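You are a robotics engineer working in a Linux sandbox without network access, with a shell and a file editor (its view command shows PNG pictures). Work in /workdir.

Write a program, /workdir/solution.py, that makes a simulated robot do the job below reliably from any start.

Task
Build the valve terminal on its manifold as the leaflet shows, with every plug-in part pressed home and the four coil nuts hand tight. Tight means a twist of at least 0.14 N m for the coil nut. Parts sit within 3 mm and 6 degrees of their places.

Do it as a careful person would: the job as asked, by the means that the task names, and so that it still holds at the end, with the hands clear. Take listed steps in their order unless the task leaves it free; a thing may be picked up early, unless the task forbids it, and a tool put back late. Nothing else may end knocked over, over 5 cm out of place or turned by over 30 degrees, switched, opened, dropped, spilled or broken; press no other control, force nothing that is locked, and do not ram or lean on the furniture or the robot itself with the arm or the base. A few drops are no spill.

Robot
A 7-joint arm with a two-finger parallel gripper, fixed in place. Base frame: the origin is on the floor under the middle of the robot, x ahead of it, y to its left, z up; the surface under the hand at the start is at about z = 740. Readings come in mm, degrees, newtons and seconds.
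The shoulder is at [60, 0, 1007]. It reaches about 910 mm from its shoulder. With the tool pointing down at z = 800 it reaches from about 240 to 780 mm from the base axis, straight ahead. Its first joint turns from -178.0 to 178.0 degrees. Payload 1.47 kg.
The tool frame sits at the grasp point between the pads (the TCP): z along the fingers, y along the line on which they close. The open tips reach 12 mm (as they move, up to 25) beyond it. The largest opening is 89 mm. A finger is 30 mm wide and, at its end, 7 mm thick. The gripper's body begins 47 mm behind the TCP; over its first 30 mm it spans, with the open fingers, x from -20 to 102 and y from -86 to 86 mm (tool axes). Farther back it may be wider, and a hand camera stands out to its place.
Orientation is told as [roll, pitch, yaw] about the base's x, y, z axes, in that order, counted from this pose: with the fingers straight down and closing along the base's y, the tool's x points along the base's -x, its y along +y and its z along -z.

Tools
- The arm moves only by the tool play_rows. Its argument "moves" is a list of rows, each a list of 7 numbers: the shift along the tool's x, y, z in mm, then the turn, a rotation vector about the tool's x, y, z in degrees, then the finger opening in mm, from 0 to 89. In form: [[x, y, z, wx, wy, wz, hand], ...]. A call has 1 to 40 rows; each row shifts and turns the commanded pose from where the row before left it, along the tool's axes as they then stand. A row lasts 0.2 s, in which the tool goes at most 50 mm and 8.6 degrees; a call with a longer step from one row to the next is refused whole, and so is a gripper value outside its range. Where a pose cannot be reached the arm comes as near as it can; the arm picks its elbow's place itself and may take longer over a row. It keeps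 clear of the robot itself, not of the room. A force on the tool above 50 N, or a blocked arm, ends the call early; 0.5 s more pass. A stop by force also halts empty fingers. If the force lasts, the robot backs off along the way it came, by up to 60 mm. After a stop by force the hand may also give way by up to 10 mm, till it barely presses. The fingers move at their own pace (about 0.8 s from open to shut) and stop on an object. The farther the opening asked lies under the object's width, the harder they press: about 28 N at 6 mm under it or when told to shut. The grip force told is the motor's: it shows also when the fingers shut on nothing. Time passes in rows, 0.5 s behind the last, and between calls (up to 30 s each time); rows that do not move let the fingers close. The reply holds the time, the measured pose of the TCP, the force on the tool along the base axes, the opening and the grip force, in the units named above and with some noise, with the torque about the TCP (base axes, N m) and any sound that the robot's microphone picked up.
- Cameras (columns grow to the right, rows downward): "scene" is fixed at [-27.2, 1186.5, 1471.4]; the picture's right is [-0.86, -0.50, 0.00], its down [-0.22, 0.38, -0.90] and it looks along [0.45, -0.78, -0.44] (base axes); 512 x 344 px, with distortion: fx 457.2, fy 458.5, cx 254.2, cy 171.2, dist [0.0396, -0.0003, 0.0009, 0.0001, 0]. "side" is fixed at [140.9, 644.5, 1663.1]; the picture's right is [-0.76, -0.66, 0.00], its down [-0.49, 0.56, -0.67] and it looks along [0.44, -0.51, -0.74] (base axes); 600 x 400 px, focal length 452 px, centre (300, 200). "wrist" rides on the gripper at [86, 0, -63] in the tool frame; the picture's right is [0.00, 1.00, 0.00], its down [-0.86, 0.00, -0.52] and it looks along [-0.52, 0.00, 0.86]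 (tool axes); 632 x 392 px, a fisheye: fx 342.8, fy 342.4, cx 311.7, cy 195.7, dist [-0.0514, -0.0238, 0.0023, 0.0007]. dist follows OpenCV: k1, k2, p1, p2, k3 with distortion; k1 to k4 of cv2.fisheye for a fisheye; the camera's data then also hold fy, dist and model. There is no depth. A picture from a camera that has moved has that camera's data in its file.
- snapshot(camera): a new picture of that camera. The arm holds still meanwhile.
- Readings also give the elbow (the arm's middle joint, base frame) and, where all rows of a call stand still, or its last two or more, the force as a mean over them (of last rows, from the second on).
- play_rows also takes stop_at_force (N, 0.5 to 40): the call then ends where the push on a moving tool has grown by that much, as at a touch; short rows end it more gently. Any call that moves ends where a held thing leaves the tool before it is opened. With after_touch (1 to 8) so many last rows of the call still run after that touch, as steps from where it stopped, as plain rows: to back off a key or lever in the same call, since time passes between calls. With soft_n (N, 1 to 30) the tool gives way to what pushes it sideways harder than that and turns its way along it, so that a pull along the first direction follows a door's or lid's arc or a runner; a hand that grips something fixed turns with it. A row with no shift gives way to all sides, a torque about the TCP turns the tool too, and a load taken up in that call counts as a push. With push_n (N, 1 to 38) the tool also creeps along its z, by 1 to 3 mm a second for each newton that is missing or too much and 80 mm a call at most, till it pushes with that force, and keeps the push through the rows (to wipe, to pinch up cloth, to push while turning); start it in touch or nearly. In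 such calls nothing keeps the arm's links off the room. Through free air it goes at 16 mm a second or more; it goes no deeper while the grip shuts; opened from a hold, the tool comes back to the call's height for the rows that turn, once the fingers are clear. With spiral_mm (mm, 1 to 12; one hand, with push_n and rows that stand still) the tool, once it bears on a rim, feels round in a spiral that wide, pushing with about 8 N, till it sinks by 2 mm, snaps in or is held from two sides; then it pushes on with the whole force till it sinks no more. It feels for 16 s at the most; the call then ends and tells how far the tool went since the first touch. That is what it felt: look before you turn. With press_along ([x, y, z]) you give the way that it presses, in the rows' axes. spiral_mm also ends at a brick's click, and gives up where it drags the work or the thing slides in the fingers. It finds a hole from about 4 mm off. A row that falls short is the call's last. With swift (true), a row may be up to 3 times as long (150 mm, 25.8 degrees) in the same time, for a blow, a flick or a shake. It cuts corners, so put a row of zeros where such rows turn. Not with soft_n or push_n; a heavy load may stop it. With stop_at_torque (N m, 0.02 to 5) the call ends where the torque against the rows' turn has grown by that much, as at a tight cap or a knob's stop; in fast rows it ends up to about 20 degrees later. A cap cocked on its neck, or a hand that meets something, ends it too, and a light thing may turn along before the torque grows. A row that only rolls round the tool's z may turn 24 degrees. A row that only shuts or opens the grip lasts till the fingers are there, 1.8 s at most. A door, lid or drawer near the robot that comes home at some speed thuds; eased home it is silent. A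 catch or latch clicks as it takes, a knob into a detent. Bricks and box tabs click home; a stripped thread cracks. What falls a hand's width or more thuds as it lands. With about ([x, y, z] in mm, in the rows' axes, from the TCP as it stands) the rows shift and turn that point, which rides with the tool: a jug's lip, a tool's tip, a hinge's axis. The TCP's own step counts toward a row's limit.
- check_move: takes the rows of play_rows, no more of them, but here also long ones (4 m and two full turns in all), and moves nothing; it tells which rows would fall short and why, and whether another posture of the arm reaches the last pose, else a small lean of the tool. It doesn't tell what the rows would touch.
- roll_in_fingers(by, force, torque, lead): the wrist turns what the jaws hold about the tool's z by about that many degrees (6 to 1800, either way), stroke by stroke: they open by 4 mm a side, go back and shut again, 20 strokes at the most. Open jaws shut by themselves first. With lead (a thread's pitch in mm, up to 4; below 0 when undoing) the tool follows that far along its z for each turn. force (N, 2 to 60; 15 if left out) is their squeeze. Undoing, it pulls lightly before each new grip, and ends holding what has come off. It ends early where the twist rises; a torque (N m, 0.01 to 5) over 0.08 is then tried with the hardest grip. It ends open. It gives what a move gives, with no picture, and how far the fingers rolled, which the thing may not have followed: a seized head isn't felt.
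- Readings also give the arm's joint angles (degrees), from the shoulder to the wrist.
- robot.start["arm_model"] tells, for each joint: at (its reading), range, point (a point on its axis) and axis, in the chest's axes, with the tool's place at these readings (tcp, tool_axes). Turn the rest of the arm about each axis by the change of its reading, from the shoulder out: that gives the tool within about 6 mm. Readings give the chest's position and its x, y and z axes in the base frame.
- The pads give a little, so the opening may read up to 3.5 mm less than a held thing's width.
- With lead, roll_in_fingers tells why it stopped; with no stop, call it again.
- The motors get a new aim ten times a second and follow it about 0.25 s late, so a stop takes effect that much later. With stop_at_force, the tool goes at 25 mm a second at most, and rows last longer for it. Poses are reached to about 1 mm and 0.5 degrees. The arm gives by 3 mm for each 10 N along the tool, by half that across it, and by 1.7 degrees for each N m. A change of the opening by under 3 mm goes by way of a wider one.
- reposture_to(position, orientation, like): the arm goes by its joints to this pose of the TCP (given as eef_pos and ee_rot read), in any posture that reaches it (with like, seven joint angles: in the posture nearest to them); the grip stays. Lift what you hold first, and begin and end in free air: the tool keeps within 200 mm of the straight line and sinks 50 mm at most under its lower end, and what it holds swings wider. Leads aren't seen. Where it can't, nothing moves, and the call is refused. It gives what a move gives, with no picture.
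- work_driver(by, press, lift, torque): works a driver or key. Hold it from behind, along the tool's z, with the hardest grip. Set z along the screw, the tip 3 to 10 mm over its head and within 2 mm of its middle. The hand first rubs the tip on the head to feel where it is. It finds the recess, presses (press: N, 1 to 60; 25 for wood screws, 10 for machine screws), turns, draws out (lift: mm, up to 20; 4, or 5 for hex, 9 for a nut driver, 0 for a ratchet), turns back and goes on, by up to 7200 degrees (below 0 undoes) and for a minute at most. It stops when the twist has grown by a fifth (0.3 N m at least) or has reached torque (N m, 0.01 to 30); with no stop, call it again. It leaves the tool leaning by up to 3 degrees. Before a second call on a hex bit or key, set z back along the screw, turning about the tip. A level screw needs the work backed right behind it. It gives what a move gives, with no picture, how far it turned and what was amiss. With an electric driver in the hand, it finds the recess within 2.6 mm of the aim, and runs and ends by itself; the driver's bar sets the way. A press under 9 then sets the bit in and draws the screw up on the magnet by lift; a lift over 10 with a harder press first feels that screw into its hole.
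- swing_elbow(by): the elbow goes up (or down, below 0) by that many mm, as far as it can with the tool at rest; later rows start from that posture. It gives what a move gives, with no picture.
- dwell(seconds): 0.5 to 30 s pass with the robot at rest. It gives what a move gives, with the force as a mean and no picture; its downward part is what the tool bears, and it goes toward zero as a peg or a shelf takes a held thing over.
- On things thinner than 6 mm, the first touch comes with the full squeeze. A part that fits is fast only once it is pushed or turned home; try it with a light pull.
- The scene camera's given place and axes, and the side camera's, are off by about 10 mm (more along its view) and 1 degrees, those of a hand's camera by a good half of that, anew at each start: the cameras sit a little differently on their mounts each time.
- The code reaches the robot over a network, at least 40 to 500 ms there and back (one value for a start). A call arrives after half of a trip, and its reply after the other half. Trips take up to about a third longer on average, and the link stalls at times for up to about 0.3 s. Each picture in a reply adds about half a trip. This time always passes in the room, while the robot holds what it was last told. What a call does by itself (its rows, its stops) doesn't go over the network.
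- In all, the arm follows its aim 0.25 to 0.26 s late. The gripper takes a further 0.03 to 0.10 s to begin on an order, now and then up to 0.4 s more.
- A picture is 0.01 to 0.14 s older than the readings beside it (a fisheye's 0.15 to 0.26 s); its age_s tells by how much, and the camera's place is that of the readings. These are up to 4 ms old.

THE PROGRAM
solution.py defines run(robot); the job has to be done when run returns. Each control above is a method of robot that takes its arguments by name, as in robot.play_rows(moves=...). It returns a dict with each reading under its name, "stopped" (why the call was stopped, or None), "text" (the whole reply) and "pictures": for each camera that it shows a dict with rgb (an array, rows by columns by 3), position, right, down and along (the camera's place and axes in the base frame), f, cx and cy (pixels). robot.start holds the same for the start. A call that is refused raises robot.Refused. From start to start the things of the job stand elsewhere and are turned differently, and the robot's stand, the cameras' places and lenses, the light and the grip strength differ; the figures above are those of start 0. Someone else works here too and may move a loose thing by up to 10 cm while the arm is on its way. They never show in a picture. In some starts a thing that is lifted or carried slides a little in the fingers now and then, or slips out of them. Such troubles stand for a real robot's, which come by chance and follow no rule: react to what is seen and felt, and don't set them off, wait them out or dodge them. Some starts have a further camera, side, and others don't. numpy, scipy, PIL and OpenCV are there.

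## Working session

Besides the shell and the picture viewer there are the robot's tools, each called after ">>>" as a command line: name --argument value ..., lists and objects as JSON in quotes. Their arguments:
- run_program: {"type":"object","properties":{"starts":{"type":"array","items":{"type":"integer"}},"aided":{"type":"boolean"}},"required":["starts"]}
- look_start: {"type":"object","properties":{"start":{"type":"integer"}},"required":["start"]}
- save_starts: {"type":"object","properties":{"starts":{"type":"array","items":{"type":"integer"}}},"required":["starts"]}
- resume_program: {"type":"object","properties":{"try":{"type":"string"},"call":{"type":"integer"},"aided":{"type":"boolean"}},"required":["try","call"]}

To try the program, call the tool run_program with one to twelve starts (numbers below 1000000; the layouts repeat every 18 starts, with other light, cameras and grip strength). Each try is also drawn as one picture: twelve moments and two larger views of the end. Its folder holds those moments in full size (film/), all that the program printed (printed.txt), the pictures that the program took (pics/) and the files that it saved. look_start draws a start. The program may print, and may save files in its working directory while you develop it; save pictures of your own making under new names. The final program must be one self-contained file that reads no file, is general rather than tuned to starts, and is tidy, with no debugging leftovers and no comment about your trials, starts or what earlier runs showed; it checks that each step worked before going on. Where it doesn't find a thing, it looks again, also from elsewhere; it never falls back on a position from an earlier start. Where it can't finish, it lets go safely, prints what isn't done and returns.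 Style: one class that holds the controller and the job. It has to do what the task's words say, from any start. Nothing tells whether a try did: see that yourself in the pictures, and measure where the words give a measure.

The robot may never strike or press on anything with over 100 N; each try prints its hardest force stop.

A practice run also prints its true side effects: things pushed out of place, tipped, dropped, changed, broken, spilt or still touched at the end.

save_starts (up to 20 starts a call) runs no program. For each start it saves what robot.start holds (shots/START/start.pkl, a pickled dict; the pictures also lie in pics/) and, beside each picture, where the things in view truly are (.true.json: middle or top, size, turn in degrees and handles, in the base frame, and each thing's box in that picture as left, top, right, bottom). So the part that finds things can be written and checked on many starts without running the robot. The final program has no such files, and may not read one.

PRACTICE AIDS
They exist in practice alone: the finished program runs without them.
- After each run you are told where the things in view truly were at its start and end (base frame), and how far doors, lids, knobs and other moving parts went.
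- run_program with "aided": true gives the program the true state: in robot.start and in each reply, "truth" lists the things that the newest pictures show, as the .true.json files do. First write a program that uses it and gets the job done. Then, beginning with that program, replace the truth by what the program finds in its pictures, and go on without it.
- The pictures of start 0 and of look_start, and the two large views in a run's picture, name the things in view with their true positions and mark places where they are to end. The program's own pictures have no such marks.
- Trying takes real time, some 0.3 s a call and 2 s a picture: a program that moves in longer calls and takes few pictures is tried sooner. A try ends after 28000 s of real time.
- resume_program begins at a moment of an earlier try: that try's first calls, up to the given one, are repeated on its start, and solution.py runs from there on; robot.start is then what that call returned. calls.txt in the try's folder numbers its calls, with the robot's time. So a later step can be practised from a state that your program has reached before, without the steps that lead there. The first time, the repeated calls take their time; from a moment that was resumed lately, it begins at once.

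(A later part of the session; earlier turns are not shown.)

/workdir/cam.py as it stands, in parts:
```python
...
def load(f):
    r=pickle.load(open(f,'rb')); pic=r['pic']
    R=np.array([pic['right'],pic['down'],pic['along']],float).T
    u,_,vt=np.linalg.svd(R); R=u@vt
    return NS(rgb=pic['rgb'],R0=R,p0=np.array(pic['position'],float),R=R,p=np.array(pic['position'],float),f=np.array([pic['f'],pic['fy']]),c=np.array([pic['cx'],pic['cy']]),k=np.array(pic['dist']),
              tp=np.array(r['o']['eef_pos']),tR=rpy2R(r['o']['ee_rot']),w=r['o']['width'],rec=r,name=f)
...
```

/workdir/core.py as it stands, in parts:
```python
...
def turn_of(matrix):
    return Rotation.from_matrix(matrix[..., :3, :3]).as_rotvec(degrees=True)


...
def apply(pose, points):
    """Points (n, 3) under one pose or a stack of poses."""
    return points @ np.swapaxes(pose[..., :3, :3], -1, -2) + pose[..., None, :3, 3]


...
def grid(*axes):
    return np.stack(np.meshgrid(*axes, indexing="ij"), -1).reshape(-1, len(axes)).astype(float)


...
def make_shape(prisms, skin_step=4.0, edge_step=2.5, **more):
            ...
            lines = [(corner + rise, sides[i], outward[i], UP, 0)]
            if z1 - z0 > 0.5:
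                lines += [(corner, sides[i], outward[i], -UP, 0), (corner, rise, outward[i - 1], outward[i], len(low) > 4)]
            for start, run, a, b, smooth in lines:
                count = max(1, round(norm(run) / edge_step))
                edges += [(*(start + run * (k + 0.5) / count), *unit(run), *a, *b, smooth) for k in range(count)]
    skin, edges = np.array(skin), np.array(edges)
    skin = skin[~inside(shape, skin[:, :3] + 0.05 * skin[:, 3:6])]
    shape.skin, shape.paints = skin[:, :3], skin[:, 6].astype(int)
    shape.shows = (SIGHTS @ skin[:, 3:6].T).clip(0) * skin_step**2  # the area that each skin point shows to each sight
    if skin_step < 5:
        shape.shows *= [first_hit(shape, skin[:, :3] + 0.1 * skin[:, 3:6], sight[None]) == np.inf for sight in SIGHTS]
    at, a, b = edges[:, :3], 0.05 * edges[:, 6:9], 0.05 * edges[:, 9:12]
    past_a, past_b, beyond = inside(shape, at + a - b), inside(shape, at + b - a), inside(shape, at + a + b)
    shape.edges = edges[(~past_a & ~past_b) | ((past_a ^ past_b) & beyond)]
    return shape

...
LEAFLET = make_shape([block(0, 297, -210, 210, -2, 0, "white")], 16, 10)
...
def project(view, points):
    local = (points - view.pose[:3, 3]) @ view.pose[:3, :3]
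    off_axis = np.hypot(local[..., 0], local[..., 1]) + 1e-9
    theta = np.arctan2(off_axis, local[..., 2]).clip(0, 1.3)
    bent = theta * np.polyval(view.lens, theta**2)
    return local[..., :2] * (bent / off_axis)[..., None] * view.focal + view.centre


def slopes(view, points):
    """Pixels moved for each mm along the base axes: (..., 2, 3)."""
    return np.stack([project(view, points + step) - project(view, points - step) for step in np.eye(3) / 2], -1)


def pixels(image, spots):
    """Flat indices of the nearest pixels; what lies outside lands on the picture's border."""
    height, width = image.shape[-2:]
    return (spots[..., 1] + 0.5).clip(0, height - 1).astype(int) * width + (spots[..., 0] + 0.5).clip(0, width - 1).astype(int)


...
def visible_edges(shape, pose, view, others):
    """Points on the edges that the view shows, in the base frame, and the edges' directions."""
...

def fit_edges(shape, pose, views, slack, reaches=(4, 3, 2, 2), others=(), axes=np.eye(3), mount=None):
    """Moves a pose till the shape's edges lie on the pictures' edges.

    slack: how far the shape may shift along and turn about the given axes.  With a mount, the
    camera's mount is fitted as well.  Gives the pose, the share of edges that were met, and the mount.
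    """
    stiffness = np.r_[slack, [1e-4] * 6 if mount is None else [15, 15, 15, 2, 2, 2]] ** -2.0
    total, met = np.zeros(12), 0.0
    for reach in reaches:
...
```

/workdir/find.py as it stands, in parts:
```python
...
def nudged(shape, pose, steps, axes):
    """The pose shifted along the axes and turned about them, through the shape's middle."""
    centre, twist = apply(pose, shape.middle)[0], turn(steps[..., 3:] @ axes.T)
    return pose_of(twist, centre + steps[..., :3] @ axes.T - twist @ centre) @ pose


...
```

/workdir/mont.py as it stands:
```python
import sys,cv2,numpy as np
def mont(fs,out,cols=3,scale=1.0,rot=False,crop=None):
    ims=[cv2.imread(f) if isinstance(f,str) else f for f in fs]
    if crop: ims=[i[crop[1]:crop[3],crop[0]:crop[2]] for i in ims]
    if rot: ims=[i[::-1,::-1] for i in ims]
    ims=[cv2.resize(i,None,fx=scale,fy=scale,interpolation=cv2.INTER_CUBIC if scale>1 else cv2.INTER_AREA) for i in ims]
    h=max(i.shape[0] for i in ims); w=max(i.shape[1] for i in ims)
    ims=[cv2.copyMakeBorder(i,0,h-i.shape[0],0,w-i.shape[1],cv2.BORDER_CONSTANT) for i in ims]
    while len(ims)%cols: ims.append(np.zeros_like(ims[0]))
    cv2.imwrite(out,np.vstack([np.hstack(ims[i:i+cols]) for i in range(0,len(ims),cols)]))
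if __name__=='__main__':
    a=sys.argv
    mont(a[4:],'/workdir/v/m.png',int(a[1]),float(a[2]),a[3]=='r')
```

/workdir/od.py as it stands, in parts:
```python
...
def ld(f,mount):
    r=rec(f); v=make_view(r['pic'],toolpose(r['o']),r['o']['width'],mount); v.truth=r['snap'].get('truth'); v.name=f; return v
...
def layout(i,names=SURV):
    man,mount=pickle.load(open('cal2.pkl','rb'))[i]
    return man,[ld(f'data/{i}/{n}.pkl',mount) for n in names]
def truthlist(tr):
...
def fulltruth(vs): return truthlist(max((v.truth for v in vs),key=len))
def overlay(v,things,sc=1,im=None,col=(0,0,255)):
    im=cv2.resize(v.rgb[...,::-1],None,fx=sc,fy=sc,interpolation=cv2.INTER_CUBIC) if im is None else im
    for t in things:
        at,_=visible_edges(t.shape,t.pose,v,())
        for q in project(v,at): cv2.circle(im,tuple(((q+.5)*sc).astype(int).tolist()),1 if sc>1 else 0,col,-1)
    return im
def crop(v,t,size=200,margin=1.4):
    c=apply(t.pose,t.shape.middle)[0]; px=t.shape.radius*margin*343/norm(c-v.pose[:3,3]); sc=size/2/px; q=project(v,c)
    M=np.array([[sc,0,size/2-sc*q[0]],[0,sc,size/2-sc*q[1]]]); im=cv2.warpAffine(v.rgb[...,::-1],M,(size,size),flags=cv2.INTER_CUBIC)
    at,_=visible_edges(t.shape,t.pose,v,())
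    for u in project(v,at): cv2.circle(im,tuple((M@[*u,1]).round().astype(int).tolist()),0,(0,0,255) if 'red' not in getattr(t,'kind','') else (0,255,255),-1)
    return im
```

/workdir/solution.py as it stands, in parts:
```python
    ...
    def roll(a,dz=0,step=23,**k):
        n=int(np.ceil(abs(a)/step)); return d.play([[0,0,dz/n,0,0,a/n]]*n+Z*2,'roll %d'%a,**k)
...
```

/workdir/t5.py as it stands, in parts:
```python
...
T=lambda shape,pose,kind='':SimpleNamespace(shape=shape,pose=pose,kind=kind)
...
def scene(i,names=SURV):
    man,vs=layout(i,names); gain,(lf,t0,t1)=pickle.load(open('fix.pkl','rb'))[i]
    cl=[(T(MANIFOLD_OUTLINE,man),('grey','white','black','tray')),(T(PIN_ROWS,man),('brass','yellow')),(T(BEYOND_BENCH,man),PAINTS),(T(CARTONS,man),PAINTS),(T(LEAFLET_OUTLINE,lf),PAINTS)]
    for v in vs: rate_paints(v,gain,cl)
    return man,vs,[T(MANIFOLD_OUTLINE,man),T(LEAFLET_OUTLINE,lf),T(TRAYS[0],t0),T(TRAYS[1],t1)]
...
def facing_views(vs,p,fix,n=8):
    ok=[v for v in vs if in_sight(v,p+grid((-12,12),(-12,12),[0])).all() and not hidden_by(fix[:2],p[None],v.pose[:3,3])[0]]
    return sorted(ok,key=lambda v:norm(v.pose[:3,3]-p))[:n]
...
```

```bash
cd /workdir && export OMP_NUM_THREADS=1 && cat > t13.py <<'E'
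from t5 import *
man,vs,fix=scene(5)
c=apply(man,np.array([-23,-212,10.]))[0]
for u in fulltruth(vs):
    if norm(u.centre-c)<30: print(u.kind,apply(inv(man),u.centre),u.tilt,u.pose[2,3]-740)
print([t for t in max((v.truth for v in vs),key=len) if norm(np.array(t['centre'])-c)<30])
parts=[T(PARTS[k],p,k) for k,p in pickle.load(open(f'v/found5.pkl','rb'))]
p=min(parts,key=lambda p:norm(p.pose[:3,3]-c)); print(inv(man)@p.pose)
_,cv=layout(5,CAL)
views=facing_views(vs+cv,c,fix)
cv2.imwrite('v/m.png',np.vstack([np.hstack([crop(v,p,400,3.5) for v in views[k:k+4]]) for k in (0,4) if len(views)>=k+4]))
E
python3 t13.py
```

```text
nut [[ -22.85 -210.85    9.49]] 24 -2.0
[{'name': 'coil nut', 'centre': [511.0, -127.0, 750.0], 'size': [22.0, 22.0, 12.0], 'yaw': 36.0, 'tilt': 24, 'foot_top_z': [738.0, 761.0]}]
[[   1.     -0.05   -0.    -23.38]
 [   0.05    1.      0.   -212.13]
 [   0.     -0.      1.      0.21]
 [   0.      0.      0.      1.  ]]
```

View /workdir/v/m.png

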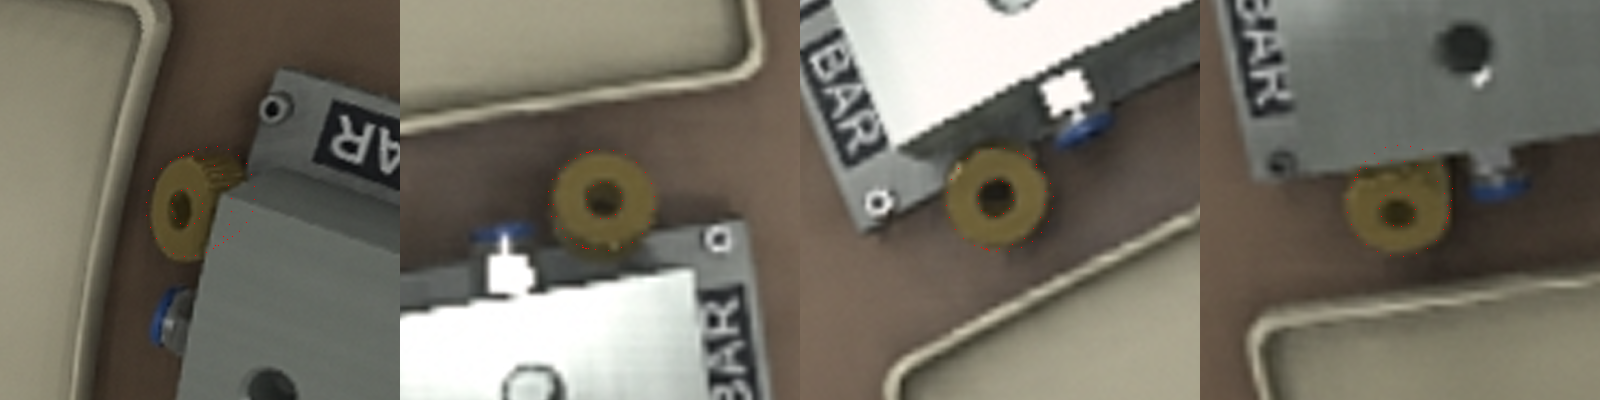

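```bash
cd /workdir && export OMP_NUM_THREADS=1 && df -h . | tail -1 && free -m
python3 - <<'E'
s=open('core.py').read()
s=s.replace('''    shape.skin, shape.paints = skin[:, :3], skin[:, 6].astype(int)''','''    shape.skin, shape.normals, shape.paints = skin[:, :3], skin[:, 3:6], skin[:, 6].astype(int)''')
s=s.replace('''def fit_edges(shape, pose, views, slack, reaches=(4, 3, 2, 2), others=(), axes=np.eye(3), mount=None):''','''def seek_edges(shape, pose, view, steps, axes, others=()):
    """How well the picture's edges support the shape's, for each step away from the pose."""
    at, run = visible_edges(shape, pose, view, others)
    if len(at) < 8:
        return np.zeros(len(steps))
    at, run = at[::len(at) // 160 + 1], run[::len(at) // 160 + 1]
    along = np.einsum("nij,nj->ni", slopes(view, at), run)
    bins = np.round(np.arctan2(along[:, 0], -along[:, 1]) * 8 / np.pi).astype(int) % 8
    logs = cv2.GaussianBlur(np.log(view.rgb + np.float32(25)), (0, 0), 1.2)
    dx, dy = cv2.Sobel(logs, -1, 1, 0), cv2.Sobel(logs, -1, 0, 1)
    rises = np.array([norm(dx * np.float32(np.cos(a)) + dy * np.float32(np.sin(a)), axis=2) for a in np.arange(8) * np.pi / 8])
    support = (rises - np.roll(rises, 4, 0)).clip(0) * view.free
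    blur = 0.5 * view.focal[0] / norm(at.mean(0) - view.pose[:3, 3])
    support = np.array([cv2.GaussianBlur(layer / (layer + 0.3), (0, 0), blur).ravel() for layer in support])
    moves = nudged(shape, pose, steps, axes) @ inv(pose)
    return np.concatenate([support[bins, pixels(view.free, project(view, apply(moves[i:i + 500], at)))].mean(1)
                           for i in range(0, len(steps), 500)])


def fit_edges(shape, pose, views, slack, reaches=(4, 3, 2, 2), others=(), axes=np.eye(3), mount=None):''')
open('core.py','w').write(s)
E
cat > t14.py <<'E'
from od import *
man,mount=pickle.load(open('cal2.pkl','rb'))[0]
ims=[]
for n,k in (('plate_above','blanking plate'),('valve_above','blue valve'),('coil_above','coil'),('nut_above','nut')):
    v=ld(f'runs/010_start0/{n}.pkl',mount); tr=[t for t in truthlist(v.truth) if t.kind.split()[-1]==k.split()[-1]]
    t=min(tr,key=lambda t:norm(t.centre-v.tool[:3,3])); ax=v.tool[:3,:3]
    print(n,t.kind,(inv(v.tool)@t.pose)[:3,3],v.opening)
    steps=grid(np.arange(-10,11.),[0],np.arange(-10,11.),[0],np.arange(-20,21,2.5),[0]); t0=time.time()
    sc=seek_edges(t.shape,t.pose,v,steps,ax); o=np.argsort(-sc); far=o[np.flatnonzero(abs((steps[o]-steps[o[0]])/[2,1,2,1,6,1]).max(1)>1)[0]]
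    p=nudged(t.shape,t.pose,steps[o[0]],ax); p,met,_=fit_edges(t.shape,p,[v],(3,.5,3,.3,6,.5),(5,4,3,3),axes=ax)
    print('  ',round(time.time()-t0,2),steps[o[0]],round(sc[o[0]],2),steps[far],round(sc[far],2),'fit',(p[:3,3]-t.pose[:3,3])@ax,turn_of(p@inv(t.pose))@ax,round(met,2))
    t.pose=p; im=overlay(v,[t]); im[~v.free]=im[~v.free]//2+40; ims.append(im)
cv2.imwrite('v/m.png',np.vstack([np.hstack(ims[:2]),np.hstack(ims[2:])]))
E
python3 t14.py
```

```text
/dev/vda        252G  2.3G   79G   3% /
               total        used        free      shared  buff/cache   available
Mem:            3987         329        3712          13         138        3657
Swap:              0           0           0
plate_above blanking plate [-0.75  0.09 30.8 ] 21.7
   0.09 [0. 0. 0. 0. 0. 0.] 0.65 [-2.   0.   3.   0.  -2.5  0. ] 0.55 fit [ 0.07 -0.13  0.26] [-0.02  0.11 -0.01] 0.94
valve_above yellow valve [ 0.25  0.04 34.2 ] 21.7
   0.11 [-1.  0.  0.  0.  0.  0.] 0.52 [-1.   0.  -1.   0.   7.5  0. ] 0.48 fit [-0.02  0.03 -0.94] [-0.33 -0.31 -0.13] 0.64
coil_above coil [-0.69  0.56 30.9 ] 23.7
   0.09 [-2.   0.   2.   0.  -2.5  0. ] 0.52 [1. 0. 0. 0. 0. 0.] 0.49 fit [-1.49 -0.41  1.36] [ 0.01 -1.03 -0.22] 0.63
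nut_above nut [-0.85  0.25 28.2 ] 20.9
   0.07 [-2.   0.   2.   0.   2.5  0. ] 0.64 [ 1.   0.  -1.   0.   2.5  0. ] 0.61 fit [-0.66 -0.11  0.75] [-0.02  1.32  0.  ] 0.85
```

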